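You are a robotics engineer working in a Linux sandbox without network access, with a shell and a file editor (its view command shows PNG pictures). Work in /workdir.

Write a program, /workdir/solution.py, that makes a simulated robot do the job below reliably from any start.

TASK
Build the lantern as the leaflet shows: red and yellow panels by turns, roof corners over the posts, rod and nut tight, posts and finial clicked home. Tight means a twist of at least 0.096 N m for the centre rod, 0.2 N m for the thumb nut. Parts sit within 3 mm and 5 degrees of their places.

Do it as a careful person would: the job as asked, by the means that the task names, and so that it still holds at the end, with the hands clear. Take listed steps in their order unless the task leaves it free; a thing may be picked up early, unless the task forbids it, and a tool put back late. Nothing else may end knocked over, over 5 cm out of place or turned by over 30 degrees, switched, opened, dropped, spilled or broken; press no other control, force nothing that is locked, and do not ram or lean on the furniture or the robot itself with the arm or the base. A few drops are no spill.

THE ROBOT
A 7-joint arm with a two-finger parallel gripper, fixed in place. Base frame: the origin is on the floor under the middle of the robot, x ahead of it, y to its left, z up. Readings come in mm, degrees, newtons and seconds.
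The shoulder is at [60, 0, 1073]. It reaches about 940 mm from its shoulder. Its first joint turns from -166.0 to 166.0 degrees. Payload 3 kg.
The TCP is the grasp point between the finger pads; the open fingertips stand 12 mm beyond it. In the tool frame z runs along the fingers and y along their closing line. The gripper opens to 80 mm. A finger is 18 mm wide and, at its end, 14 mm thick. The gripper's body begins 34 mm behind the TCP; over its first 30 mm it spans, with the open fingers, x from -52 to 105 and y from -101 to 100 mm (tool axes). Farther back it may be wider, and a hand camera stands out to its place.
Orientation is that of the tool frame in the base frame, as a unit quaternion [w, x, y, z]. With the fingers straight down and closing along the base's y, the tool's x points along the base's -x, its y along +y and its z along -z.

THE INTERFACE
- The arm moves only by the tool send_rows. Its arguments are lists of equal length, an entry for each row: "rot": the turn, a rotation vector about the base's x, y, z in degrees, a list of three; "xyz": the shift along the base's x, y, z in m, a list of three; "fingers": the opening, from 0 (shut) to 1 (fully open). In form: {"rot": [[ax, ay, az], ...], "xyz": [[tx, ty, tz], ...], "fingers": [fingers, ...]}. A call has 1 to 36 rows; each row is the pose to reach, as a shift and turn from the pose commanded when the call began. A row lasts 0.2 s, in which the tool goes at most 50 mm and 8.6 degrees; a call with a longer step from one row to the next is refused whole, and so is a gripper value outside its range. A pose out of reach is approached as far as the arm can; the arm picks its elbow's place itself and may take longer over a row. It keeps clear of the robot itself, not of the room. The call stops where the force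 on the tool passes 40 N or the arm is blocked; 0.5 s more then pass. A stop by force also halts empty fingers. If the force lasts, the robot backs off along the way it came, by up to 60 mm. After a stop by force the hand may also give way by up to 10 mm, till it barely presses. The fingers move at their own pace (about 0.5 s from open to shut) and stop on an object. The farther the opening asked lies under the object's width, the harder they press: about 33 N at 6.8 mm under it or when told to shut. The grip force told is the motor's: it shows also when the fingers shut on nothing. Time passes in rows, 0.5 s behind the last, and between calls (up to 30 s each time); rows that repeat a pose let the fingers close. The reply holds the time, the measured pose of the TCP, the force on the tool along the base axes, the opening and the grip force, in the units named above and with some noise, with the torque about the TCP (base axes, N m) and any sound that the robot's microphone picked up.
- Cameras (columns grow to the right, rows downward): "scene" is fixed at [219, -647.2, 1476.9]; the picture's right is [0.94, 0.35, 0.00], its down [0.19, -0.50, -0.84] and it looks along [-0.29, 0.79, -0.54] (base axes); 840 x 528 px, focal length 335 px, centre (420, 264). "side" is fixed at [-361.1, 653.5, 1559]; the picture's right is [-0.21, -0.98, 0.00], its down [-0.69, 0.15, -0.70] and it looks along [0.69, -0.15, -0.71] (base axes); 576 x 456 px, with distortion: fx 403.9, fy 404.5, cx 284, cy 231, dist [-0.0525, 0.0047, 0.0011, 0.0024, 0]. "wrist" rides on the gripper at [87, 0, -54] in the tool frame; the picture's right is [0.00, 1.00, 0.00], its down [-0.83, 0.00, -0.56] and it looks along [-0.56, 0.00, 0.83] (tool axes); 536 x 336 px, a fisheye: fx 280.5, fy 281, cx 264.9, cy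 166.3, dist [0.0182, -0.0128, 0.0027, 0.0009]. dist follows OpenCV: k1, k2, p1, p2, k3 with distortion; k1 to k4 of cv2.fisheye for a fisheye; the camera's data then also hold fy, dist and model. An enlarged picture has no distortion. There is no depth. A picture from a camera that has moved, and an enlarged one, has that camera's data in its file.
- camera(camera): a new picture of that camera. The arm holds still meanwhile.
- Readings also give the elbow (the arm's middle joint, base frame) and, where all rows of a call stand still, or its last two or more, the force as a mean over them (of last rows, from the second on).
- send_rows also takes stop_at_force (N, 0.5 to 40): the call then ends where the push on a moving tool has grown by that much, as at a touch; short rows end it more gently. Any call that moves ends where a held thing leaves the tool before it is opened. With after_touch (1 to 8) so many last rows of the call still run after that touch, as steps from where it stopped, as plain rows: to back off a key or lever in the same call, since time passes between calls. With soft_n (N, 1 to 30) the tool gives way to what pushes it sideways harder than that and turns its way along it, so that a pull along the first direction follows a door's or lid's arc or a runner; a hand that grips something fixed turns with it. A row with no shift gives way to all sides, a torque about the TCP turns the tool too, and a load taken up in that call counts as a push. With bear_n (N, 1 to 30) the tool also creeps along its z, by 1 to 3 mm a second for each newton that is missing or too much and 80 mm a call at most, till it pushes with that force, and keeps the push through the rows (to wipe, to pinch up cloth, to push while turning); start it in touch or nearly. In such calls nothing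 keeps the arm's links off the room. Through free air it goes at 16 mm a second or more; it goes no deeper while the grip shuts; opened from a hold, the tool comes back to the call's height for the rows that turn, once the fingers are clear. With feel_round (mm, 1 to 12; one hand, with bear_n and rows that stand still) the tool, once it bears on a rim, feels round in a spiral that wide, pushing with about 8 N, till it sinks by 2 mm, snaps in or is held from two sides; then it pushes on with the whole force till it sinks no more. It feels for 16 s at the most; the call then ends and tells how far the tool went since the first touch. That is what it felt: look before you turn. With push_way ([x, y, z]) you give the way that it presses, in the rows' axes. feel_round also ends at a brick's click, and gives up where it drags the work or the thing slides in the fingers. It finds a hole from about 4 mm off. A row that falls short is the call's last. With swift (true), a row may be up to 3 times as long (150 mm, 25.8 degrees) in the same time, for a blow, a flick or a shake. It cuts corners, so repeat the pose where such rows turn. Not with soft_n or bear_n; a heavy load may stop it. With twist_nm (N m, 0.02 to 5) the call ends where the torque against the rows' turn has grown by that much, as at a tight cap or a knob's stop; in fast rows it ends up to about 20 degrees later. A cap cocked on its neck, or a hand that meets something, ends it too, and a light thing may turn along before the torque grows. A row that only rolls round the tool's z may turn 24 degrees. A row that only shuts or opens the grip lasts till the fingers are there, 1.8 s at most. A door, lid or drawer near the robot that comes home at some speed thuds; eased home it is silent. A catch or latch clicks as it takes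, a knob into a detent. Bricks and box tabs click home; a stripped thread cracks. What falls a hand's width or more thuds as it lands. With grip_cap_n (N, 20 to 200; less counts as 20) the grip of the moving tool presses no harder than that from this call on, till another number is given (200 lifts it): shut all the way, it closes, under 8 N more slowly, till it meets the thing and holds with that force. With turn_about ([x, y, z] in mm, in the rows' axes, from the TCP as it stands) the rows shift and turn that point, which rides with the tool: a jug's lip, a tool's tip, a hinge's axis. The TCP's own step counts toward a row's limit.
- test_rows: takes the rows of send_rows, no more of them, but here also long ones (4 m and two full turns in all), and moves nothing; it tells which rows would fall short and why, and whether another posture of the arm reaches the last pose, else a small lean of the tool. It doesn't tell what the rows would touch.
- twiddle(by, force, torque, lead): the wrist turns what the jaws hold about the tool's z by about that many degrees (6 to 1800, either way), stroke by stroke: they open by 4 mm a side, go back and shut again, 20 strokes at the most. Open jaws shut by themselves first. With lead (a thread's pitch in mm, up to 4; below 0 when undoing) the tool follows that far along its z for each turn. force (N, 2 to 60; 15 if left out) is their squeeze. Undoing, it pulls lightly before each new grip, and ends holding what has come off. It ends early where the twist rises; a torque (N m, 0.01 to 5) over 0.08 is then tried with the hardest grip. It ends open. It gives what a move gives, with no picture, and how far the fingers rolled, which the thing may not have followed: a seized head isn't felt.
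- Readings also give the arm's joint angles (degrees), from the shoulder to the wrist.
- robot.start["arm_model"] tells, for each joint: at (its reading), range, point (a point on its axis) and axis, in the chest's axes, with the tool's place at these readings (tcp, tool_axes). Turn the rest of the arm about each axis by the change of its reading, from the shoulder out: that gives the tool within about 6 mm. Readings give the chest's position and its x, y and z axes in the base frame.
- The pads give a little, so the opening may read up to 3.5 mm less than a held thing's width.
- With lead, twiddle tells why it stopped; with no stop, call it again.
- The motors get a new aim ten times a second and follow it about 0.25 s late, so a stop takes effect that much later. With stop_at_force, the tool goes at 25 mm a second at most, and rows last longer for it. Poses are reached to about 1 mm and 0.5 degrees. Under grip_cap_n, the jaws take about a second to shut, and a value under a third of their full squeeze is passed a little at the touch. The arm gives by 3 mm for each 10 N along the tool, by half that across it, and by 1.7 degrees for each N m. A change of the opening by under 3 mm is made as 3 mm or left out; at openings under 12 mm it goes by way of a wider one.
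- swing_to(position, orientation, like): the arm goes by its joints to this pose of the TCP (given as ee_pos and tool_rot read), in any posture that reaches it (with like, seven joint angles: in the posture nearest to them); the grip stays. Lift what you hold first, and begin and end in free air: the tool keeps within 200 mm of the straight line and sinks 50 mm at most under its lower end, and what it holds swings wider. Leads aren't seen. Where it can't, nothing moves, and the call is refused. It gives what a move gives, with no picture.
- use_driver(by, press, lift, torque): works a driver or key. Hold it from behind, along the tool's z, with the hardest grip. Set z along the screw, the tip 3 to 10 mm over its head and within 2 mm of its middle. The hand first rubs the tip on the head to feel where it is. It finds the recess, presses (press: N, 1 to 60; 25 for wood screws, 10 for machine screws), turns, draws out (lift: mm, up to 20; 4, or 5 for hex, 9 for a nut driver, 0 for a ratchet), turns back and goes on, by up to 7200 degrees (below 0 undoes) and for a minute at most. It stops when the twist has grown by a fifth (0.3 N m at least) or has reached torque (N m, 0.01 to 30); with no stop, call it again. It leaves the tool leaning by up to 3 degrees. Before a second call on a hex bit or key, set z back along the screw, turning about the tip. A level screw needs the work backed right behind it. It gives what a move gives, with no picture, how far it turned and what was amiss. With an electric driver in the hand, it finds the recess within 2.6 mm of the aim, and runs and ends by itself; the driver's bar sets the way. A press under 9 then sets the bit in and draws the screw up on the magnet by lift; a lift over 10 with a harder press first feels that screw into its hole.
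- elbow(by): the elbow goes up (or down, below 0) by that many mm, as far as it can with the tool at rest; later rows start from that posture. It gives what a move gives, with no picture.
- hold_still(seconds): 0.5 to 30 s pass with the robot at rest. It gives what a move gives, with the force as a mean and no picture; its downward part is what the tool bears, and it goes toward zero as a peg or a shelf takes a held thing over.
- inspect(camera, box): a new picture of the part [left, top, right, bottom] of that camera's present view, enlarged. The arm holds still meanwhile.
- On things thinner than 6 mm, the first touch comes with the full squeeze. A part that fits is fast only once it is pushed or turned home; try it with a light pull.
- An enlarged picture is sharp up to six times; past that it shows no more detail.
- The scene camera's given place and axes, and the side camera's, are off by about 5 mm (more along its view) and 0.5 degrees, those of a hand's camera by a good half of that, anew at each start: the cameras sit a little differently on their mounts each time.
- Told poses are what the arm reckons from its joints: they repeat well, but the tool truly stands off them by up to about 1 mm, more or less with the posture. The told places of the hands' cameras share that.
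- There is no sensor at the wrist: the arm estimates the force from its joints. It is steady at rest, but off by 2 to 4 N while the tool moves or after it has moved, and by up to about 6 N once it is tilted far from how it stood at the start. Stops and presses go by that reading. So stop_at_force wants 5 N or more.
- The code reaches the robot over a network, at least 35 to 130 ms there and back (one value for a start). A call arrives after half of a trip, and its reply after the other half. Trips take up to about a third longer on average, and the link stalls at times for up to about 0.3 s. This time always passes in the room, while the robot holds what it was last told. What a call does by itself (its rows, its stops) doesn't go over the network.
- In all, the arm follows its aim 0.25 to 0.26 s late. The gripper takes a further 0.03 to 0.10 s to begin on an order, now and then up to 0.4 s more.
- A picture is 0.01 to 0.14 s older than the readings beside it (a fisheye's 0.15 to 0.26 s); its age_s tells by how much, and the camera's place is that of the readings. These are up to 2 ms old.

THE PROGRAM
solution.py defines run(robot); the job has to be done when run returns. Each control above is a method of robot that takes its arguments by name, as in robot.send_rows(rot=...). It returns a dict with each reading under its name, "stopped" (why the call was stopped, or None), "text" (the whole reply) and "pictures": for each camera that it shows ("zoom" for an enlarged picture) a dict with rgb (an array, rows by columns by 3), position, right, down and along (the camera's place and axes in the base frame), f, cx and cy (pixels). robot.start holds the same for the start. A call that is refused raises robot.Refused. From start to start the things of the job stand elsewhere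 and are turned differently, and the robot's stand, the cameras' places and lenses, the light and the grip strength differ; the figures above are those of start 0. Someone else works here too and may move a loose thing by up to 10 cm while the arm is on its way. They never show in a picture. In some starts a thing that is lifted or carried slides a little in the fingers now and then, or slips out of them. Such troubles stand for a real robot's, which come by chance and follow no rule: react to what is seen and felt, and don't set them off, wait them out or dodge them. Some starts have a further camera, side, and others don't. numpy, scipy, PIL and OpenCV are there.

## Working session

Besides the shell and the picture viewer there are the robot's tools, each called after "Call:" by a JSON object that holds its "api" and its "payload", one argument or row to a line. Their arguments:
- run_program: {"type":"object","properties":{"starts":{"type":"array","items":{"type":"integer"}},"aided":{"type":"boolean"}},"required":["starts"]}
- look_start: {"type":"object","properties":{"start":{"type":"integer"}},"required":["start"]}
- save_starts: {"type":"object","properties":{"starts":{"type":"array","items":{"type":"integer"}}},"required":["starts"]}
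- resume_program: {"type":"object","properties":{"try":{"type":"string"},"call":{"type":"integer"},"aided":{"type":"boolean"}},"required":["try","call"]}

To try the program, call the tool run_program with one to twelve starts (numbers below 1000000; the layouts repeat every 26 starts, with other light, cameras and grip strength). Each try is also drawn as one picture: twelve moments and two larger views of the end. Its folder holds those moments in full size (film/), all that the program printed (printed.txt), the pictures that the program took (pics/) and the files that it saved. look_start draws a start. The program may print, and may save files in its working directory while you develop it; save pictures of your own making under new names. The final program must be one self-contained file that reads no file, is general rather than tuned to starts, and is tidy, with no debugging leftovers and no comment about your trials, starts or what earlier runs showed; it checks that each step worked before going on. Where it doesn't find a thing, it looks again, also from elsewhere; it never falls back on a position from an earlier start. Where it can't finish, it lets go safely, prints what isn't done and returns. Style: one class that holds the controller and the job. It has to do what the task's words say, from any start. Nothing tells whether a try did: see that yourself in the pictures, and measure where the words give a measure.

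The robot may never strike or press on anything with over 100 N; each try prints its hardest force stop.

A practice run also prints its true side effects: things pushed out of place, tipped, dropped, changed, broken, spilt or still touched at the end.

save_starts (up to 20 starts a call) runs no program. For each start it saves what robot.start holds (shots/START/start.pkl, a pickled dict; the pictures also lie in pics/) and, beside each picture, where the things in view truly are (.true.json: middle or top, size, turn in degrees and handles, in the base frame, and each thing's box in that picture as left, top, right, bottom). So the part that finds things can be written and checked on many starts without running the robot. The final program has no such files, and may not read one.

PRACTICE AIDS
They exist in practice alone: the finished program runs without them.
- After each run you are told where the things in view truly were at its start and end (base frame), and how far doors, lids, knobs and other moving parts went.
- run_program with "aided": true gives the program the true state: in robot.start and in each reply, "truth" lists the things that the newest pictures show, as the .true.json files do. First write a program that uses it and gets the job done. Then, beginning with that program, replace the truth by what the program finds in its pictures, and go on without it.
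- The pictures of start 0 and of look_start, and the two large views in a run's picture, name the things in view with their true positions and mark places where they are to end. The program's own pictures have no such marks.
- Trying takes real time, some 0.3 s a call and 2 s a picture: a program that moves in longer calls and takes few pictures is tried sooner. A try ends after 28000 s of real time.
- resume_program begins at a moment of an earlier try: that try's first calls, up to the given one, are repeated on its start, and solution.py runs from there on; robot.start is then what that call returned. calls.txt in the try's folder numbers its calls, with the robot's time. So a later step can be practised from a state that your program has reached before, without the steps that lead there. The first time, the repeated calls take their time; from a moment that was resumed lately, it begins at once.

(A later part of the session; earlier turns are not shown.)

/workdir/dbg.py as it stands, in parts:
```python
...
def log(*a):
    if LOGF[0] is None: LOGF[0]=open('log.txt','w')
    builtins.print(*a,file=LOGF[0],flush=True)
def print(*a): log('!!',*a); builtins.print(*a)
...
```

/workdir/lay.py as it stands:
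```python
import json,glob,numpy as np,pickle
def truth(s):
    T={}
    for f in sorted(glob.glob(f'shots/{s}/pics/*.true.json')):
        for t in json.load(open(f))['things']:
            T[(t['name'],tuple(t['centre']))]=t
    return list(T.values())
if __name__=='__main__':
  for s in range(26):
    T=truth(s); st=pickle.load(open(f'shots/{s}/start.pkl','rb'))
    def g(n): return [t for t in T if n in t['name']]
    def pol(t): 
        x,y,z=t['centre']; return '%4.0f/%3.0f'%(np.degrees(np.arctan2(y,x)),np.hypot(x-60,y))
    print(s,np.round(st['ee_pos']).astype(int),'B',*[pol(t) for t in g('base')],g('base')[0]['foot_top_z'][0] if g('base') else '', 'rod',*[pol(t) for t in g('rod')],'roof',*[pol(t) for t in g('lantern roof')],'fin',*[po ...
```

```bash
cd /workdir; cat src/e_job.py
```

```text
    # ------------------------------------------------------------ picking and carrying

    def loose(self, kind):
        return [thing for thing in self.things if thing.kind == kind and thing.seat is None]

    def look_round(self, centre, radius, distance, sides):
        """Views of a round piece of the table from two or three sides."""
        views = []
        for yaw, lean in ((-30, -8), (50, -8), (10, 25))[:sides]:
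            self.travel(self.above_things(self.viewpoint(centre, yaw, lean, distance)))
            views.append(self.look_at(centre + radius * np.vstack([np.eye(3), -np.eye(3)])))
        return views

    def locate(self, part):
        """Finds a loose part anew: as it was laid out, or else farther round and however it may have fallen."""
        model, lean = part.model, 1.5 * HANDLING[part.kind].racked
        centre = moved(part.pose, model.middle)
        centre[2] = min(centre[2], self.table + TRAY_HEIGHT + model.middle[2])
        others = [s for thing in self.things if thing is not part for s in placed(thing.pose, thing.model.solids)]
        for reach, distance, sides in ((12, 250, 2), (130, 330, 3), (330, 430, 3)):
            views = self.look_round(centre, reach + model.radius, distance, sides)
            places = grid(reach, 3 + reach // 130) + centre * (1, 1, 0)
            places = places[distances(places + (self.table + 12) * UP, others) > 0]
            finds = [self.search(part.kind, views, self.rests(part.kind), places, (3, 3, 1, lean, lean, 6), part)]
            if sides == 3:
                finds.append(self.search(part.kind, views, self.falls(part.kind), places, (4, 4, 4, 4, 4, 5), part))
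            found = max(finds, key=lambda found: found.score)
            if found.score > 0.42:
                part.pose = found.pose
                if sides == 3:
                    views = self.look_round(moved(part.pose, model.middle), model.radius + 5, 250, 3)
                return self.settle(part, views)
        raise RuntimeError(f"the {part.kind} was not found")

    def settle(self, part, views):
        """Measures a part where it was found. It may be tilted otherwise, lie lower or lie the other way round."""
        start, middle = part.pose, pose(moved(part.pose, part.model.middle))
        fits = [(0.06, self.fit(views, part, (1.5, 1.5, 1, 0.3, 0.3, 2), about=middle))]
        turns = [(0, 0, 0)]
        if tilt_of(start) > 10:
            turns += [angle * unit(np.cross(UP, start[:3, 2])) for angle in (-24, -12, 12, 24, 180)]
        for turn in turns:
            part.pose = middle @ pose(turn=turn) @ inv(middle) @ start
            fits.append((0, self.fit(views, part, (2, 2, 3, 3, 3, 3), about=middle)))
        part.pose = max(fits, key=lambda entry: entry[0] + entry[1].support)[1].pose

    def seatings(self, part, seat, grasp, slack=0):
        """The ways to turn the part on its seat that leave the hand room, as (cost, spin)."""
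        way = HANDLING[part.kind]
        return self.stances(part, self.base.pose @ seat, grasp, way.hover, way.width + 8, 140 if way.twist else 20, slack)

    def plan(self, part, seat):
        """A grasp of the part, and its spin, that suit both where it lies and its seat."""
        way = HANDLING[part.kind]
        for slack in (0, 2):
            options = []
            for cost, grasp in way.grasps:
                picks = self.stances(part, part.pose, grasp, way.lift, way.width + way.spare, slack=slack)
                puts = self.seatings(part, seat, grasp, slack) if picks else []
                options += [(cost + a + b, grasp, pick, put) for a, pick in picks[:4] for b, put in puts[:8]]
            for _, grasp, pick, put in sorted(options, key=lambda option: option[0])[:50]:
                there, home = part.pose @ spin(pick) @ grasp, self.base.pose @ seat @ spin(put) @ grasp
                if self.can_pass([raised(there, way.lift), there, raised(there, way.lift), raised(home, way.hover), home]):
                    return spin(pick), grasp
        raise RuntimeError(f"the arm finds no way to take the {part.kind}")

    def pick(self, part, seat):
        """Takes the part and lifts it."""
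        way = HANDLING[part.kind]
        turn, grasp = self.plan(part, seat)
        self.opening = way.width + way.spare
        self.travel(self.in_reach(raised(part.pose @ turn @ grasp, 50)))
        view = self.look_at(moved(part.pose, part.model.skin))
        lean = 0.6 if way.racked else 0.1
        found = self.fit([view], part, (2, 2, 0.3, lean, lean, 1.5))
        if found.support < 0.45:
            raise RuntimeError(f"the {part.kind} is not where it was")
        part.pose = self.origin = found.pose @ turn
        there = part.pose @ grasp
        self.move(raised(there, 30))
        if not self.move(there, stop_at_force=12):
            raise RuntimeError(f"the fingers met something at the {part.kind}")
        self.grip(0)
        self.held, self.hold, self.clicked = part, inv(self.tool) @ part.pose, False
        self.hold[1, 3] -= moved(self.hold, grasp[:3, 3])[1]
        self.check_grip()
        if not self.move(raised(there, way.lift), 15, stop_at_force=20):
            raise RuntimeError(f"the {part.kind} is stuck")
        self.check_grip()

    def check_grip(self):
        width = HANDLING[self.held.kind].width
        if self.width < 1.5:
            self.lose()
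        if not max(width - 4, width / 2) < self.width < width + 2.5:
            raise RuntimeError(f"the {self.held.kind} is badly held")

    def measure_hold(self):
        """Measures how the held part sits in the fingers, where it may have slid or turned."""
        self.check_grip()
        part, held = self.held, self.tool @ self.hold
        views = [self.look_at(moved(held, part.model.skin), 12)]
        if part.model.middle[2] > 60:
            views.append(self.look_at(held[None, :3, 3]))
        turns = [(0, angle, 0) for angle in (0, -5, 5, -10, 10, -16, 16, -23, 23)]
        turns += [(0, 0, angle) for angle in (-9, 9, -18, 18) if part.kind == "roof"]
        tries = []
        for turn in turns:
            part.pose = self.tool @ pose(turn=turn) @ self.hold
            found = self.fit(views, part, (1.5, 0.4, 3, 0.3, 2, 4 if part.kind == "roof" else 0.3), about=self.tool)
            change = inv(self.tool) @ found.pose @ inv(self.hold)
            tries.append((found.support - 0.006 * norm(turn_of(change)) - 0.006 * norm(change[:3, 3]), found))
        _, best = max(tries, key=lambda entry: entry[0])
        if best.support < 0.5:
            raise RuntimeError(f"the {part.kind} has shifted in the fingers")
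        part.pose, self.hold = best.pose, inv(self.tool) @ best.pose

    def guides(self, way):
        """The built parts that show a seat, and their model as one."""
        parts = [thing for thing in self.things if thing.kind in way.guides and thing.seat is not None]
        return parts, combined([(part.model, part.seat) for part in parts])

    def measure_lantern(self, way, spread, reach=0, least_shift=0):
        """Follows the base, and what is built on it, where it has slid. False where it doesn't show."""
        parts, model = self.guides(way)
        view = self.look_at(moved(self.base.pose, model.edges[:, :3]), 2 * spread + reach)
        starts = [SimpleNamespace(kind="lantern", model=model, pose=pose(shift) @ self.base.pose) for shift in grid(reach, 30)]
        found = max((self.fit([view], start, (spread, spread, 0.5, 0, 0, 0.7 * spread), parts) for start in starts),
                    key=lambda found: found.support * ramp(found.seen, 0, 0.2))
        if found.support < 0.5:
            return False
        if norm(moved(found.pose - self.base.pose, 50 * np.eye(3)), axis=1).max() >= least_shift:
            for thing in self.things:
                if thing.seat is not None:
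                    thing.pose = found.pose @ thing.seat
        return True

    def watch_lantern(self, way, yaw=0):
        """Looks at the lantern from high up, and finds it again if it has been moved. A big part is held
        aside meanwhile; as that view is a poor one, only a clear shift counts."""
        height = np.median(self.guides(way)[1].edges[:, 2])
        aside = way.aside if self.held else 0
        for _ in range(3):
            lookout = self.viewpoint(moved(self.base.pose, height * UP), yaw, -15, 480 - 1.1 * height)
            side = np.sign((self.tool - lookout)[:3, 3] @ lookout[:3, 1]) or 1
            self.travel(self.in_reach(lookout @ pose((0, side * aside, 0))))
            if self.measure_lantern(way, 3, least_shift=4.5 if aside else 0):
                return
            if not self.measure_lantern(way, 12, reach=120):
                break
        raise RuntimeError("the lantern was not found")

    def present(self, seat, yaw):
        """Brings the held part over its seat, measuring both. Gives the seat, turned to suit the arm."""
        part, way = self.held, HANDLING[self.held.kind]
        self.watch_lantern(way, yaw)
        self.measure_hold()
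        seats = (seat @ spin(angle) for _, angle in self.seatings(part, seat, inv(self.hold), slack=3))
        seat = next((seat for seat in seats if self.can_pass([raised(self.home(seat), way.hover), self.home(seat)])), None)
        if seat is None:
            raise RuntimeError(f"the arm finds no way to fit the {part.kind}")
        self.travel(raised(self.home(seat), way.hover))
        self.check_grip()
        if not way.aside:
            self.measure_lantern(way, 1)
            if part.model.spins is ROUND:
                self.measure_hold()
            self.move(raised(self.home(seat), way.hover), 10, stop_at_force=12)
        return seat

    def home(self, seat):
        """The tool's pose with the held part on the seat."""
        return self.base.pose @ seat @ inv(self.hold)
```

```bash
cd /workdir; cat src/f_steps.py src/g_run.py src/z_dev.py
```

```text
    # ------------------------------------------------------------ fitting

    def line_up(self, goal):
        """Brings the held part's foot, in free air, to where it is with the tool at the goal."""
        self.move(goal, 10)
        for _ in range(3):
            miss = ((goal - self.tool) @ self.hold)[:3, 3]
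            if norm(miss[:2]) < 0.3 and abs(miss[2]) < 1:
                break
            self.move(pose(miss) @ self.aim)

    def lower(self, home, height, step=2.0, **options):
        """Aims straight down for a height above home. Gives the height that the tool reached."""
        self.move(raised(self.aim, home[2, 3] + height - self.aim[2, 3]), step, **options)
        return self.tool[2, 3] - home[2, 3]

    def rise(self, height):
        self.move(self.in_reach(raised(self.aim, height)), 15)

    def enter(self, home, gate, tries):
        """Lowers the held part past a gate; where it lands on a rim, tries close by. Gives home, moved
        to where the part went in."""
        across = unit(home[:3, 1] * (1, 1, 0))
        offsets = NEAR_TRIES[:tries, :2] * HANDLING[self.held.kind].pitch @ [np.cross(UP, across), across]
        if self.lower(home, gate + 7, 5, stop_at_force=12) > gate + 9:
            raise RuntimeError(f"the {self.held.kind} met something")
        for offset in offsets:
            shifted = pose(offset) @ home
            self.line_up(raised(shifted, gate + 6.5))
            if self.lower(shifted, gate - 2.7) < gate:
                return shifted
            self.lower(shifted, gate + 6.5, 10)
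            self.check_grip()
        raise RuntimeError(f"the {self.held.kind} does not go in")

    def set_down(self, home):
        """Lowers the held part till its seat bears it."""
        height = self.lower(home, 4, 5, stop_at_force=12)
        if height < 7:
            height = self.lower(home, -4.5)
            self.lower(home, height, 10)
        if not -3 < height < 2.2:
            raise RuntimeError(f"the {self.held.kind} does not come to rest on its seat")

    def push_home(self, home):
        """Pushes the held part ever harder till it clicks, or as hard as the grip allows."""
        height = self.lower(home, 3, 4, stop_at_force=12)
        for depth in (6, 9, 12, 15):
            height = self.lower(home, -depth, 3)
            if self.clicked or self.reply["stopped"] or height < -2.5:
                break
        self.lower(home, height, 10)
        if height > 5:
            raise RuntimeError(f"the {self.held.kind} jams")

    def press_home(self, part):
        """Presses on the top of a part with a shut finger till it clicks."""
        grasps = axial_grasps(2 * part.model.middle[2] + 10, (0, 8, -8, 16, -16), cost=0.3)
        options = [(extra + cost, spin(angle) @ grasp @ pose((0, 7, 0)))
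                   for extra, grasp in grasps for cost, angle in self.stances(part, part.pose, grasp, 30, 14)]
        if not options:
            raise RuntimeError(f"the arm finds no way to press on the {part.kind}")
        start = raised(part.pose @ min(options, key=lambda option: option[0])[1], 7)
        self.grip(0)
        self.travel(raised(start, 25))
        self.move(start, stop_at_force=12)
        self.move(raised(start, -19), 1, stop_at_force=33)
        self.move(start)
        if not self.clicked:
            raise RuntimeError(f"the {part.kind} does not click")

    def start_thread(self, home):
        """Presses the held part lightly on its thread and gives it most of a turn."""
        if self.lower(home, THREAD_LENGTH + 3, 5, stop_at_force=12) > THREAD_LENGTH + 6:
            raise RuntimeError(f"the {self.held.kind} does not get down to its thread")
        height = self.lower(home, THREAD_LENGTH - 3.5)
        axis = pose((self.aim @ self.hold)[:3, 3])
        turn = self.posture(self.aim)[2] + 100
        self.send([raised(axis @ spin(-angle) @ inv(axis) @ self.aim, -angle / 360 * THREAD_LEAD)
                   for angle in np.linspace(0, turn, int(turn / 8) + 2)[1:]])
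        self.lower(home, height - turn / 360 * THREAD_LEAD, 10)

    def twiddle(self, part, by, torque):
        """Takes the part on its thread anew and turns it. Gives the turn, and whether the twist stopped it."""
        way = HANDLING[part.kind]
        top = moved(part.pose, way.grasps[0][1][:3, 3])
        self.opening = way.width + 10
        self.move(hand_pose(top, bearing(top - self.shoulder) + 100), 10)
        reply = self.read(self.robot.twiddle(by=by, force=30, torque=torque, lead=THREAD_LEAD))
        self.aim, self.opening = self.tool, self.width
        above_seat = part.pose[2, 3] - (self.base.pose @ part.seat)[2, 3]
        part.pose = raised(part.pose, -min(reply["fingers rolled"] / 360 * THREAD_LEAD, above_seat))
        return reply["fingers rolled"], "twist" in (reply["stopped"] or "")

    def tighten(self, part):
        """Runs the part down its thread, then turns it till it twice stands a twist well over the least."""
        least, turned = HANDLING[part.kind].twist, 0
        while turned < 2 * 360 * THREAD_LENGTH / THREAD_LEAD:
            turn, stopped = self.twiddle(part, 1800, 0.07)
            turned += max(turn, 200)
            if stopped:
                break
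        part.pose, stood = self.base.pose @ part.seat, 0
        for margin in (1.5, 1.5, 1.5, 1.3, 1.3, 1.15, 1.15):
            stood = stood + 1 if self.twiddle(part, 150, margin * least)[1] else 0
            if stood == 2:
                return
        raise RuntimeError(f"the {part.kind} does not get tight")

    def misplacement(self, part):
        """How far the part sits from its seat, by a picture from here; None where it doesn't show there."""
        part.pose = self.base.pose @ part.seat
        view = self.look_at(moved(part.pose, part.model.skin))
        lean = 1.2 if "panel" in part.kind else 0.4
        found = self.fit([view], part, (0.7, 0.7, 1.5, lean, lean, 0 if part.model.spins is ROUND else 2))
        error = inv(part.pose) @ found.pose
        return (norm(error[:3, 3]), norm(turn_of(error))) if found.support > 0.42 else None

    def confirm(self, part, tolerance=3):
        """Rises from a fitted part and looks whether it sits in its place, from other sides too if in doubt."""
        self.rise(50)
        for yaw in (None, -40, 60):
            if yaw:
                self.travel(self.above_things(self.viewpoint(moved(part.pose, part.model.middle), yaw, -20, 250)))
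            error = self.misplacement(part)
            if error and error[0] < tolerance and error[1] < 4:
                return
        raise RuntimeError(f"the {part.kind} does not sit in its place")

    def install(self, part, seat):
        """Takes a part to its seat, fits it and lets go."""
        way = HANDLING[part.kind]
        self.pick(part, seat)
        for attempt, yaw in enumerate((0, 35, -35)):
            try:
                seat = self.present(seat, yaw)
                home = self.home(seat)
                for gate in way.gates:
                    home = self.enter(home, gate, 15 + 5 * attempt)
                (self.start_thread if way.twist else self.push_home if way.clicks else self.set_down)(home)
                break
            except RuntimeError as trouble:
                if not self.held or attempt == 2:
                    raise
                print(f"Trying again, as {trouble}.")
                self.draw_out(seat)
        self.held, part.seat = None, seat
        part.pose = raised(self.base.pose @ seat, THREAD_LENGTH - 1 if way.twist else 0)
        self.grip(way.width + 10)

    def draw_out(self, seat):
        """Lifts the held part out of the lantern."""
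        height = self.home(seat)[2, 3] + HANDLING[self.held.kind].hover - self.aim[2, 3]
        if height > 0 and apart(self.tool @ self.hold, self.base.pose) < 100:
            self.move(raised(self.aim, height), 10)

    # ------------------------------------------------------------ the whole job

    def put_back(self):
        """Sets the held part down where it was taken from."""
        part, way = self.held, HANDLING[self.held.kind]
        there = self.origin @ inv(self.hold)
        if norm((there - self.tool)[:3, 3]) > way.lift + 5:
            self.travel(raised(there, way.lift))
        self.move(raised(there, -5), 4, stop_at_force=8)
        self.held, part.pose, self.opening = None, self.origin, way.width + 10

    def back_off(self, seat=None):
        """Puts down what is still held, opens the fingers and rises."""
        try:
            if self.held:
                self.draw_out(seat)
                self.put_back()
        except RuntimeError as trouble:
            print(f"Setting it down here, as {trouble}.")
            if self.held:
                self.lower(pose(self.table * UP), 15, 20, stop_at_force=8)
                self.held, self.opening = None, 60
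        self.grip(self.opening)
        self.rise(50)

    def fill(self, kind, seat):
        """Gets a part of this kind into the seat."""
        way = HANDLING[kind]
        if not self.loose(kind):
            self.survey([name for name in LEAST_SCORE if name.split()[0] in kind])
        part = min(self.loose(kind), key=lambda thing: apart(thing.pose, pose(self.shoulder)), default=None)
        if part is None:
            raise RuntimeError(f"no {kind} was found")
        for attempt in range(5):
            try:
                if part.seat is None:
                    if way.aside:
                        self.watch_lantern(way)
                    if attempt or not way.racked:
                        self.locate(part)
                    self.install(part, seat)
                if way.twist:
                    self.tighten(part)
                if way.clicks and not self.clicked:
                    self.confirm(part, 6)
                    self.press_home(part)
                return self.confirm(part)
            except (RuntimeError, self.robot.Refused) as trouble:
                print(f"Trying again, as {trouble}.")
                self.back_off(seat)
                if part.seat is not None and not self.misplacement(part):
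                    part.seat = None
        raise RuntimeError(f"the {kind} could not be fitted")

    def build(self):
        for attempt in range(3):
            try:
                self.find_base()
                break
            except RuntimeError:
                if attempt == 2:
                    raise
        self.survey(LEAST_SCORE)
        for kind, seats in STEPS:
            for seat in sorted(seats, key=lambda seat: -apart(self.base.pose @ seat, pose(self.shoulder))):
                self.fill(kind, seat)
                self.to_do.remove(kind)
        self.rise(60)


def run(robot):
    builder = LanternBuilder(robot)
    try:
        builder.build()
        print("The lantern is built.")
    except (RuntimeError, robot.Refused) as trouble:
        print(f"Stopped, as {trouble}. Not fitted: {', '.join(builder.to_do)}.")


# ================= development only
import pickle,time,traceback,sys,builtins
np.set_printoptions(precision=2,suppress=True,linewidth=200)
LOGF=[None]
def log(*a):
    if LOGF[0] is None: LOGF[0]=open('log.txt','w')
    builtins.print(*a,file=LOGF[0],flush=True)
def print(*a): log('!!',*a); builtins.print(*a)
def draw(v,items,others=()):
    im=np.ascontiguousarray(np.clip((v.image[:,:,::-1]/255.)**0.7*255,0,255).astype(np.uint8))
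    for m,T in items:
        P=moved(T,outline(m,moved(inv(T),v.camera[:3,3]))[:,:3]); P=P[~hidden(v.camera[:3,3],P,[*placed(T,m.solids),*v.hand,*others])]
        for p in project(v,P):
            if np.all(np.abs(p)<5000): cv2.circle(im,tuple(int(a) for a in p*16),12,(0,255,0),-1,cv2.LINE_AA,4)
    return im
def p6(T): return '[%s | %s]'%(' '.join('%.1f'%a for a in T[:3,3]),' '.join('%.1f'%a for a in turn_of(T)))
class Counted:
    def __init__(s,r,n=0): s.r=r; s.n=n; s.start=r.start; s.Refused=r.Refused; s.spent={}; s.truth=r.start.get('truth'); s.known={}; s.quiet=set()
    def __getattr__(s,name):
        f=getattr(s.r,name)
        def g(**k):
            s.n+=1; t=time.time(); o=f(**k); s.spent[name]=s.spent.get(name,0)+time.time()-t
            if o.get('truth'): s.truth=o['truth']
            odd=[l for l in o['text'].split('\n') if not l.startswith(('t:','joints allow','ee_pos','tool_rot','ft_force','torque','gripper_w','grip_f','joint an','elbow','chest','mean force','every row','stops so far','picture','The picture'))]
            if odd and name not in('camera','inspect'): log('   #%d %s %s: %s'%(s.n,name,{a:b for a,b in k.items() if a not in('rot','xyz','fingers')},' / '.join(odd)[:300]))
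            if 'ee_pos' in o: s.trace.write('%d %s t%.1f %s w%.1f g%.0f F%s %s\n'%(s.n,name,o['t'],o['ee_pos'],o['gripper_width'],o['grip_force'],o['ft_force'],{a:b for a,b in k.items() if a not in('rot','xyz','fingers')} or '')); s.trace.flush()
            return o
        return g
NAMES={'roof':'lantern roof','base':'lantern base','lantern':'lantern base'}
class Dev(LanternBuilder):
    def __init__(s,robot,state=None):
        s.k=0; s.t0=time.time(); s.step=0; s.skip=0
        if state is None: LanternBuilder.__init__(s,Counted(robot))
        else:
            d=pickle.load(open('/workdir/runs/%s/%s.pkl'%state,'rb')); s.__dict__.update(d); s.robot=Counted(robot,d['calls']); s.reply=robot.start
            for t in s.things: t.model=SHAPES[t.kind]
            if 'to_do' not in d: s.step-=1
            s.clicked=False; s.to_do=[k for k,S in STEPS for _ in S]; s.origin=d.get('origin')
        s.robot.trace=open('trace.txt','w')
    def save(s,name):
        d={k:v for k,v in s.__dict__.items() if k not in('robot','reply','t0')}; d['calls']=s.robot.n
        w=d['wide_view']; d['wide_view']=SimpleNamespace(**{**vars(w),'image':np.zeros(w.image.shape[:2]+(1,),np.uint8),'edges':None})
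        pickle.dump(d,open(name+'.pkl','wb')); log('== saved',name,'call',s.robot.n,'real %.0f s'%(time.time()-s.t0),'sim',s.reply.get('t'),{k:round(v) for k,v in s.robot.spent.items()})
    def true(s,kind,T,model):
        key=NAMES.get(kind,kind); c=moved(T,(0,0,23) if key=='lantern base' else model.middle)
        L=sorted([t for t in (s.robot.truth or []) if key in t['name']],key=lambda t:norm(np.array(t['centre'])-c))
        return 'true-fit %s tilt %d/%.1f yaw %d'%((np.array(L[0]['centre'])-c).round(1),L[0]['tilt'],tilt_of(T),L[0]['yaw']) if L else ''
    def view_of(s,picture):
        v=LanternBuilder.view_of(s,picture); v.n=s.robot.n; return v
    def look_at(s,*a,**k):
        v=LanternBuilder.look_at(s,*a,**k)
        if s.robot.truth: open('truth.txt','a').write('%d %s\n'%(s.robot.n,[(t['name'],t['centre'],t['yaw'],t['tilt']) for t in s.robot.truth]))
        return v
    batch=None
    def fit(s,views,thing,spread,parts=(),**o):
        f=LanternBuilder.fit(s,views,thing,spread,parts,**o); rec=(views,SimpleNamespace(**vars(thing)),thing is s.held,spread,o,f,s.solids(thing,*parts)+(placed(s.tool@s.hold,s.held.model.solids) if s.held and s.held is not thing else []))
        if s.batch is None: s.record(*rec)
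        else: s.batch.append(rec)
        return f
    def record(s,views,thing,held,spread,o,f,oth,extra=''):
        s.k+=1; A=o.get('about',pose(thing.pose[:3,3])); d=inv(A)@f.pose@inv(thing.pose)@A
        log(' fit%d #%d %s%s q=%.2f seen %.2f'%(s.k,s.robot.n,thing.kind,' held' if held else '',f.support,f.seen),'d',p6(d),extra,s.true(thing.kind,f.pose,thing.model))
        im=draw(views[0],[(thing.model,f.pose)],oth); cv2.putText(im,'%d %s %.2f'%(s.k,thing.kind,f.support),(4,30),0,0.5,(0,255,255),1); cv2.imwrite('fit%03d.jpg'%s.k,im)
        pickle.dump(dict(views=[SimpleNamespace(**{**v.__dict__,'image':None,'edges':None}) for v in views],kind=thing.kind,model=thing.model if thing.kind=='lantern' else None,pose=thing.pose,spread=spread,o=o,others=oth,result=f.pose),open('fit%03d.pkl'%s.k,'wb'))
    def measure_hold(s):
        s.batch=[]; old=s.hold
        try: LanternBuilder.measure_hold(s)
        finally:
            B,s.batch=s.batch,None
            if B:
                f=next((b[5] for b in B if s.held and b[5].pose is s.held.pose),max((b[5] for b in B),key=lambda f:f.support))
                s.record(*B[0][:5],f,B[0][6],'foot %s first %.2f'%((s.hold-old)[:3,3].round(1),B[0][5].support))
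    def settle(s,part,views):
        s.batch=[]
        try: LanternBuilder.settle(s,part,views)
        finally:
            B,s.batch=s.batch,None
            k=next((i for i,b in enumerate(B) if b[5].pose is part.pose),0); s.record(*B[k],'settle %d of %s'%(k,' '.join('%.2f'%b[5].support for b in B)))
    def measure_lantern(s,way,spread,reach=0,**k):
        s.batch=[]
        try: return LanternBuilder.measure_lantern(s,way,spread,reach,**k)
        finally:
            B,s.batch=s.batch,None
            if B: s.record(*max(B,key=lambda b:b[5].support*ramp(b[5].seen,0,0.2)),'WIDE' if reach else '')
    def search(s,kind,views,*a,**k):
        t=time.process_time(); b=LanternBuilder.search(s,kind,views,*a,**k); s.k+=1
        log(' search%d'%s.k,'#%d'%s.robot.n,kind,'%.2f'%b.score,p6(b.pose) if b.pose is not None else None,s.true(kind,b.pose,b.model) if b.pose is not None else '','%.1fs'%(time.process_time()-t))
        cv2.imwrite('fit%03d.jpg'%s.k,draw(views[-1],[(b.model,b.pose)] if b.pose is not None else []))
        pickle.dump(dict(views=[SimpleNamespace(**{**v.__dict__,'image':None,'edges':None}) for v in views],kind=kind,result=b.pose,others=s.solids()),open('fit%03d.pkl'%s.k,'wb'))
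        return b
    def plan(s,part,seat):
        t=time.process_time(); n=s.robot.n; r=LanternBuilder.plan(s,part,seat); P=part.pose@r[0]@r[1]
        log(' plan',part.kind,'pick',s.posture(P).round(),'%.0f'%s.stretch(P),'tests',s.robot.n-n,'%.1fs'%(time.process_time()-t)); return r
    def present(s,*a):
        r=LanternBuilder.present(s,*a); H=s.home(r); log(' put',s.posture(H).round(),'%.0f'%s.stretch(H)); return r
    def press_home(s,part):
        log('!! PRESS',*s.lows); s.lows=[]; LanternBuilder.press_home(s,part)
    def pick(s,part,seat):
        r=LanternBuilder.pick(s,part,seat); log(' picked #%d w %.1f g %.0f'%(s.robot.n,s.width,s.reply['grip_force'])); return r
    def lower(s,home,height,*a,**k):
        h=LanternBuilder.lower(s,home,height,*a,**k); s.lows.append('%.1f>%.1f'%(height,h)); return h
    lows=[]
    def enter(s,home,gate,tries):
        s.lows=[]; n=s.robot.n
        try: h=LanternBuilder.enter(s,home,gate,tries); log(' entered #%d gate %s at'%(s.robot.n,gate),((h-home)[:3,3]@np.array([np.cross(UP,unit(home[:3,1]*(1,1,0))),unit(home[:3,1]*(1,1,0))]).T).round(1),'calls',s.robot.n-n,*[l for l in s.lows[1:] if l.startswith('%.1f>'%(gate-2.7))]); return h
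        except RuntimeError: log(' not entered',gate,*s.lows); raise
        finally: s.lows=[]
    def confirm(s,part,*a):
        log(' lows',*s.lows); s.lows=[]; return LanternBuilder.confirm(s,part,*a)
    def fill(s,kind,seat):
        if any(t.kind==kind and t.seat is not None and apart(t.seat,seat)<5 for t in s.things): return
        s.save('step%02d'%(s.step+1)); s.step+=1; log('--- step',s.step,kind,'at',p6(seat)); LanternBuilder.fill(s,kind,seat)
    def find_base(s):
        if s.base is None: LanternBuilder.find_base(s)
    def calibrate(s):
        LanternBuilder.calibrate(s); log('mount',p6(s.mount))
    def survey(s,kinds):
        if len(s.things)==1 or kinds is not LEAST_SCORE: LanternBuilder.survey(s,kinds); log('cast',s.cast,len(s.things))
def devrun(robot,state=None,job=None):
    b=Dev(robot,state)
    try: (job or LanternBuilder.build)(b); print('DONE')
    except Exception: print(traceback.format_exc()[-500:])
    b.save('end'); builtins.print('step',b.step,'real %.0f s'%(time.time()-b.t0),'sim',b.reply.get('t'))
def ld(f):
    import glob,os
    d=pickle.load(open(f,'rb'))
    D=os.path.dirname(f); C=[int(l.split()[0]) for l in open(D+'/calls.txt') if l.split()[-1] in('camera','inspect')]
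    P=sorted(glob.glob(D+'/pics/*.png'),key=lambda p:int(os.path.basename(p).split('_')[0])); M=dict(zip(C[::-1],P[::-1]))
    for v in d['views']:
        g=[M[v.n]]; v.file=g[0]; v.image=cv2.GaussianBlur(cv2.imread(g[0])[:,:,::-1].astype(np.float32),(0,0),0.8); v.edges=edge_field(v.image)
    d['model']=d.get('model') or SHAPES[d['kind']]
    return d
def refit(f,**k):
    d={**ld(f),**k}; t=time.time(); r=fit_outline(d['views'],d['model'],d['pose'],d['spread'],others=d['others'],**d['o']); return d,r
```

```bash
cd /workdir; cat mock.py; cat t11.py; cat show.py; cat sm lg; ls runs | tail -15
```

```text
import sys,pickle,time,traceback
from lantern import *
import lantern as LN
from lay import truth
np.set_printoptions(precision=1,suppress=True,linewidth=200)
class Robot:
    class Refused(Exception): pass
    def __init__(s,k):
        s.start=pickle.load(open(f'shots/{k}/start.pkl','rb')); s.T=hand_pose(s.start['ee_pos']); w,x,y,z=s.start['tool_rot']; s.T[:3,:3]=Rotation.from_quat([x,y,z,w]).as_matrix(); s.w=80; s.rows=0; s.calls=0; s.b=None; s.worst={}; s.tw=0
    def out(s,**k):
        x,y,z,w=Rotation.from_matrix(s.T[:3,:3]).as_quat(); s.calls+=1
        return dict(ee_pos=s.T[:3,3].copy(),tool_rot=[w,x,y,z],gripper_width=s.w,stopped=None,text='',**k)
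    def send_rows(s,rot,xyz,fingers,**k):
        assert len(rot)<=36; T0=s.T.copy(); b=s.b
        for r,x in list(zip(rot,xyz))[:6 if k.get('stop_at_force')==33 else 99]:
            T=pose(turn=r)@T0; T[:3,3]=T0[:3,3]+1000*np.array(x)
            assert norm((T-s.T)[:3,3])<=50 and norm(turn_of(T@inv(s.T)))<=8.6,(norm((T-s.T)[:3,3]),norm(turn_of(T@inv(s.T))))
            s.T=T; s.rows+=1
            p=b.posture(T); rad=norm((T[:3,3]-b.shoulder)[:2])
            for key,val in (('stretch',b.stretch(T)),('-rad',-norm((moved(T,-207*UP)-b.shoulder)[:2])),('yaw',p[2]),('-yaw',-p[2])):
                if val>s.worst.get(key,(-1e9,))[0]: s.worst[key]=(round(val),b.now)
            if b.table and s.rows%2:
                c=b.clearance(moved(T,ARM_SKIN),b.solids(),b.table+8)
                if -c>s.worst.get('-room',(-1e9,))[0]: s.worst['-room']=(round(-c),b.now,[f.name for f in traceback.extract_stack()][3:-1],p.round())
        s.w=max(fingers[-1]*80,HANDLING[b.now].width-.5 if b.now in HANDLING else 0)
        return s.out(heard='snap' if k.get('stop_at_force')==33 else None)
    def test_rows(s,**k): return 'x'
    def twiddle(s,by,**k):
        r=s.out(**{'fingers rolled':20}); r['stopped']='the twist'; return r
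class B(LanternBuilder):
    now='start'
    def look(s): return SimpleNamespace(tool=s.tool,camera=s.tool@LENS)
    def look_at(s,points,margin=8):
        w=SimpleNamespace(**{**vars(s.wide_view),'camera':s.tool@LENS}); sh=within(w,project(w,points)).mean()
        if sh<s.seen.get(s.now,1): s.seen[s.now]=round(float(sh),2)
        return s.look()
    def fit(s,views,thing,start,spread,parts=(),**o): return SimpleNamespace(pose=start,support=0.9,seen=1,mount=np.eye(4))
    def search(s,kind,views,rests,places,spread=None,without=None): return SimpleNamespace(pose=without.pose,score=1)
    def settle(s,part,views): pass
    def plan(s,part,seat):
        try: return LanternBuilder.plan(s,part,seat)
        except RuntimeError:
            way=HANDLING[part.kind]; print(s.shoulder,[(t.kind,t.pose[:2,3]) for t in s.things if "panel" in t.kind]); [print(s.posture(T),s.stretch(T),s.clearance(moved(T,hand_skin(18)),s.solids(part),0)) for c,g in way.grasps for T in (part.pose@g,part.pose@spin(180)@g)]; print(part.pose[:3,3],(s.base.pose@seat)[:3,3],[(len(s.stances(part,part.pose,g,way.lift,way.width+way.spare)),len(s.seatings(part,seat,g)),[round(s.stretch(raised(s.base.pose@seat@spin(a)@g,way.hover))) for a in (0,180)],[round(s.clearance(moved(s.base.pose@seat@spin(a)@g,hand_skin(12)),s.solids(part),0),1) for a in (0,180)]) for c,g in way.grasps]); raise SystemExit
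    def stances(s,*a,**k):
        if k.get('slack')==2: s.notes.append('SLACK '+s.now)
        return LanternBuilder.stances(s,*a,**k)
    def fill(s,kind,seat):
        s.now=kind; LanternBuilder.fill(s,kind,seat)
    def lower(s,home,height,*a,**k): return max(LanternBuilder.lower(s,home,height,*a,**k),0)
    def present(s,*a):
        r=LanternBuilder.present(s,*a)
        if s.now in('finial','lamp','rod'): s.notes.append('%s %s'%(s.now,s.posture(s.home(r)).round()))
        return r
    def find_base(s):
        T=truth(s.k); s.table=740.
        def add(kind,P): s.things.append(SimpleNamespace(kind=kind,model=SHAPES[kind],pose=P,seat=None)); return s.things[-1]
        g=lambda n:[t for t in T if n in t['name']]
        P=lambda t,z:pose(t['centre'][:2]+[z],(0,0,t['yaw']))
        s.base=add('base',P(g('base')[0],740)); s.base.seat=np.eye(4)
        for kind,n,z in (('rod','rod',748),('lamp','lamp',748),('frame','frame',755),('roof','lantern roof',748),('nut','nut',748)): add(kind,P(g(n)[0],z))
        s.racks+=placed(s.loose('rod')[0].pose,SHAPES['rod'].rack)
        for row,n in (('post row','post'),('panel row','panel')):
            L=sorted(g(n),key=lambda t:norm(np.array(t['centre'][:2])-s.loose('rod')[0].pose[:2,3])); C=np.array([t['centre'] for t in L],float); a=bearing(C[-1]-C[0])-90
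            if n=='post': C=C[0]+np.arange(6)[:,None]*50*unit(C[-1]-C[0]); L=[dict(centre=list(c)) for c in C]
            if len(L)<6: raise SystemExit('short row %d'%len(L))
            R=pose([*C.mean(0)[:2],748],(0,0,a)); s.racks+=placed(R,SHAPES[row].rack)
            for t in L: add('post' if n=='post' else t['name'],pose(t['centre'][:2]+[748],(0,0,a)))
        t=g('finial')[0]; add('finial',pose(t['centre'],(0,0,t['yaw']))@pose(turn=(0,t['tilt'],0))@pose(-16.5*UP))
        s.lift=s.things[-1]
    def survey(s,kinds): pass
for k in map(int,sys.argv[1:]):
    t=time.time(); r=Robot(k); b=B(r); b.k=k; r.b=b; b.seen={}; b.notes=[]
    try: b.build()
    except SystemExit as e: print(k,e); continue
    except Exception: print(traceback.format_exc()[-500:])
    print(k,r.worst,{a:v for a,v in b.seen.items() if v<0.6},*[n for n in dict.fromkeys(b.notes) if 'SLACK' in n],'%.0fs'%(time.time()-t),flush=True)
import sys,glob,re
from dbg import *
def state(run,name):
    b=LanternBuilder.__new__(LanternBuilder); b.__dict__.update(pickle.load(open(run+'/'+name+'.pkl','rb')))
    for t in b.things: t.model=SHAPES[t.kind]
    return b
if __name__=='__main__':
  for run in sorted(glob.glob('runs/038_*')):
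    step=0; out=[]
    for l in open(run+'/log.txt'):
        if l.startswith('--- step'): step=int(l.split()[2])
        m=re.match(r' search(\d+) #\d+ (base|roof|frame) (\S+)',l)
        if not m: continue
        kind=m.group(2); d=ld(run+'/fit%03d.pkl'%int(m.group(1))); b=state(run,'step%02d'%max(step,1)); part=next(t for t in b.things if t.kind==kind); t=time.time()
        if kind=='base':
            b.things=[]; b.racks=[]
            r=b.search('base',d['views'],[pose(h*UP,(0,0,a)) for a in range(0,60,12) for h in b.shoulder[2]-np.arange(220,450,16)],b.floor_plan(10),(8,8,8,0,0,5))
        elif step==0:
            b.things=b.things[:2+(kind=='frame')]; b.racks=[]; r=b.search(kind,d['views'],b.rests(kind),b.table_places(d['views']),(5,5,1,0,0,6))
        else: r=b.search(kind,d['views'],b.rests(kind),grid(12,3)+part.pose[:3,3]*(1,1,0),(3,3,1,0,0,6),part)
        out.append('%s %s>%.2f(%.0fs)'%(kind,m.group(3),r.score,time.time()-t))
    print(run[5:],*out)
import sys
from dbg import *
def crop(d,T,k=0,size=330,overlay=True,pad=8):
    v=d['views'][k]; m=d['model']
    P=project(v,moved(T,m.skin)); c=(P.min(0)+P.max(0))/2; s=max(np.ptp(P,axis=0).max()/2*1.25,20)
    sc=size/(2*s); M=np.array([[sc,0,size/2-sc*c[0]],[0,sc,size/2-sc*c[1]]])
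    raw=cv2.imread(v.file); im=cv2.warpAffine(np.clip((raw/255.)**0.7*255,0,255).astype(np.uint8),M,(size,size),flags=cv2.INTER_CUBIC)
    if overlay:
        Q=moved(T,outline(m,moved(inv(T),v.camera[:3,3]))[:,:3]); Q=Q[~hidden(v.camera[:3,3],Q,[*placed(T,m.solids),*v.hand,*d['others']])]
        for p in project(v,Q)@M[:,:2].T+M[:,2]: cv2.circle(im,tuple(int(a) for a in p*16),16,(0,255,0),-1,cv2.LINE_AA,4)
    return im
def sheet(ims,cols,out='v/a.png'):
    ims=list(ims); ims+=[ims[0]*0]*(-len(ims)%cols)
    cv2.imwrite(out,np.vstack([np.hstack(ims[i:i+cols]) for i in range(0,len(ims),cols)]))
if __name__=='__main__':
    ims=[]
    for a in sys.argv[1:]:
        r,k=a.rsplit(':',1); d=ld('runs/%s/fit%03d.pkl'%(r,int(k))); ims.append(crop(d,d['result']))
    sheet(ims,4)
#!/usr/bin/env python3
import sys,re,glob
for d in sorted(sum([glob.glob('runs/%s*'%a) for a in sys.argv[1:]],[])):
    out=[]; 
    try: L=open(d+'/log.txt').read().split('\n')
    except OSError: print(d,'no log'); continue
    for l in L:
        if l.startswith('--- step'): w=l.split(); out.append('|%s%s'%(w[2],w[3][:2]))
        elif l.startswith(' entered'):
            n=len(re.findall('>',l)); 
            if n>1: out.append('t%d'%n)
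        elif l.startswith(' not entered'): out.append('NOENTRY')
        elif l.startswith('!!'): out.append('<'+l[3:].replace('Trying again, as the ','')[:70]+'>')
        elif 'left the tool' in l: out.append('SLIP'+l.split()[0])
        elif 'passed its limit' in l: out.append('FORCE'+l.split()[0])
        elif 'heard' in l and 'snap' not in l: out.append(l.split()[0]+re.search(r'heard: \w+',l).group(0))
        elif 'short' in l and 'test_rows' not in l: out.append('SHORT'+l.split()[0])
        elif l.startswith('== saved end'): out.append(' '.join(l.split()[3:10]))
    print(d[5:],' '.join(out).replace(' |','|'))
#!/bin/bash
# lg RUN step [step2]
awk -v a=$2 -v b=${3:-$2} '/^--- step/{n=$3} n>=a && n<=b' runs/$1/log.txt | grep -v ": stops so far: [0-9]*, the hardest at [0-9]* N$" | grep -v "^== saved" | sed 's/ -0\.0/ 0/g; s/ 0\.0/ 0/g; s/\[-\?0\.0 /[0 /g; s/  */ /g' | cut -c1-${W:-190}
038_start4
038_start5
038_start6
039_start33
039_start34
039_start35
039_start36
039_start38
039_start39
039_start40
039_start41
039_start42
039_start43
039_start44
039_start45
```

```bash
cd /workdir
python3 - <<'E'
import glob,re,collections
D=collections.defaultdict(list); S=collections.defaultdict(list)
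for f in sorted(glob.glob('runs/039*/log.txt')):
    step=0
    for l in open(f):
        if l.startswith('--- step'): step=1
        m=re.match(r' search\d+ #\d+ (\w+ ?[a-z]*) (\d\.\d+)',l)
        if m and step: D[m.group(1)].append(float(m.group(2)))
        m=re.match(r' fit\d+ #\d+ (\w+ ?[a-z]*) q=(\d\.\d+).*settle',l)
        if m: S[m.group(1)].append(float(m.group(2)))
for k,v in D.items(): print(k,sorted(v))
for k,v in S.items(): print('settle',k,sorted(v))
E
python3 - <<'E'
import pickle
s=pickle.load(open('/workdir/shots/0/start.pkl','rb')); print(list(s)); print(s['arm_model'])
import glob
for k in (1,2,3,13,17): 
    try:
        s=pickle.load(open(f'/workdir/shots/{k}/start.pkl','rb')); print(k,s['joint angles'],s['ee_pos'],s['chest position'])
    except Exception as e: print(e)
E
W=220 ./lg 039_start39 15 | head -20
```

```text
lamp [0.57, 0.58, 0.59, 0.59, 0.6, 0.6, 0.62, 0.62, 0.63, 0.64]
frame [0.69, 0.69, 0.72, 0.72, 0.72, 0.72, 0.73, 0.73, 0.74, 0.75]
roof [0.79, 0.8, 0.8, 0.81, 0.81, 0.81, 0.81, 0.82]
nut [0.6, 0.69, 0.71, 0.72, 0.72, 0.75, 0.76]
finial [0.37, 0.47, 0.59, 0.62, 0.64, 0.65, 0.65, 0.66, 0.69]
rod [0.0, 0.0, 0.0, 0.0, 0.0, 0.02, 0.05, 0.07, 0.07, 0.08, 0.09, 0.09, 0.1, 0.1, 0.11, 0.11, 0.11, 0.13, 0.13, 0.15, 0.18, 0.18, 0.23, 0.28, 0.29, 0.29, 0.3, 0.49]
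post [0.5]
yellow panel [0.0, 0.0, 0.0, 0.0, 0.0, 0.01, 0.02, 0.03, 0.05, 0.05, 0.06, 0.07, 0.1, 0.1, 0.1, 0.11, 0.13, 0.13, 0.14, 0.14]
settle lamp [0.78, 0.78, 0.8, 0.81, 0.81, 0.81, 0.84, 0.88, 0.89, 0.9]
settle frame [0.86, 0.87, 0.88, 0.88, 0.89, 0.89, 0.9, 0.91, 0.92, 0.93]
settle roof [0.94, 0.95, 0.96, 0.96, 0.96, 0.96, 0.97, 0.97]
settle nut [0.62, 0.69, 0.7, 0.74, 0.75, 0.77, 0.79]
settle finial [0.59, 0.65, 0.65, 0.68, 0.71, 0.72, 0.82]
settle post [0.92]
settle rod [0.72]
['stopped', 'text', 't', 'ee_pos', 'tool_rot', 'ft_force', 'torque', 'gripper_width', 'grip_force', 'joint angles', 'elbow', 'chest position', 'chest axes', 'pictures', 'arm_model']
{'at': [25.86, -27.8, 1.55, 157.65, 0.92, 50.15, 26.59], 'range': [[-164.0, 164.0], [-99.0, 99.0], [-164.0, 164.0], [6.0, 174.0], [-164.0, 164.0], [-33.0, 179.0], [-209.0, 119.0]], 'point': [[60.0, 0.0, 0.0], [60.0, 0.0, 0.0], [-72.6, -64.3, 279.5], [-8.0, -30.5, 318.0], [302.2, 126.6, 135.3], [302.2, 126.6, 135.3], [380.9, 166.0, 28.3]], 'axis': [[0.0, 0.0, 1.0], [-0.4361, 0.8999, 0.0], [-0.4198, -0.2034, 0.8845], [-0.4575, 0.8891, -0.0126], [0.6863, 0.3441, -0.6408], [-0.4483, 0.8939, -0.0002], [0.0001, -0.0002, -1.0]], 'slides': [False, False, False, False, False, False, False], 'tcp': [380.9, 166.0, -71.7], 'tool_axes': [[-1.0, -0.0008, -0.0001], [-0.0008, 1.0, -0.0002], [0.0001, -0.0002, -1.0]]}
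1 [74.1, -15.7, 0.2, 139.7, 0.0, 56.1, 74.2] [181.3, 428.9, 1046.1] [0.1, 0.0, 1073.0]
2 [34.6, -13.9, 1.3, 132.8, 0.3, 61.0, 35.6] [439.3, 275.1, 1079.2] [-0.0, 0.1, 1072.9]
3 [39.4, -16.0, 55.6, 130.7, 15.4, 59.4, 86.1] [-6.5, 485.0, 1055.6] [-0.1, -0.1, 1073.1]
13 [38.2, -19.5, 0.6, 144.9, 0.3, 54.6, 38.8] [387.7, 264.2, 1036.5] [0.0, 0.0, 1072.9]
17 [31.3, -14.6, 0.4, 145.2, 0.1, 49.4, 31.6] [428.5, 227.9, 1005.4] [-0.2, 0.1, 1072.8]
--- step 15 frame at [0 0 150.4 | 0 0 0]
 #477 send_rows {}: out of reach, approached as far as the arm can: row 14 (row 14: joint 1 at its end (1 is at the shoulder); short by 6.0 mm and 8.0 degrees)
!! Trying again, as the arm did not get through.
 #480 send_rows {}: out of reach, approached as far as the arm can: row 1 (row 1: joint 1 at its end (1 is at the shoulder); short by 12.0 mm and 7.0 degrees)
!! Trying again, as the arm did not get through.
 #482 send_rows {}: out of reach, approached as far as the arm can: row 2 (row 2: joint 1 at its end (1 is at the shoulder); short by 8.0 mm and 0 degrees)
 #483 send_rows {}: out of reach, approached as far as the arm can: row 1 (row 1: joint 1 at its end (1 is at the shoulder); short by 14.0 mm and 7.0 degrees)
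!! Trying again, as the arm did not get through.
 #485 send_rows {}: out of reach, approached as far as the arm can: row 3 (row 3: joint 1 at its end (1 is at the shoulder); short by 11.0 mm and 1.0 degrees)
 #486 send_rows {}: out of reach, approached as far as the arm can: row 1 (row 1: joint 1 at its end (1 is at the shoulder); short by 17.0 mm and 6.0 degrees)
!! Trying again, as the arm did not get through.
 #488 send_rows {}: out of reach, approached as far as the arm can: row 1 (row 1: joint 1 at its end (1 is at the shoulder); short by 5.0 mm and 0 degrees)
 #489 send_rows {}: out of reach, approached as far as the arm can: row 1 (row 1: joint 1 at its end (1 is at the shoulder); short by 19.0 mm and 7.0 degrees)
!! Trying again, as the arm did not get through.
 #491 send_rows {}: out of reach, approached as far as the arm can: row 2 (row 2: joint 1 at its end (1 is at the shoulder); short by 13.0 mm and 0 degrees)
!! line 1325, in build
 self.fill(kind, seat)
 ~~~~~~~~~^^^^^^^^^^^^
 File "solution.py", line 1450, in fill
 s.save('step%02d'%(s.step+1)); s.step+=1; log('--- step',s.step,kind,'at',p6(seat)); LanternBuilder.fill(s,kind,seat)
```

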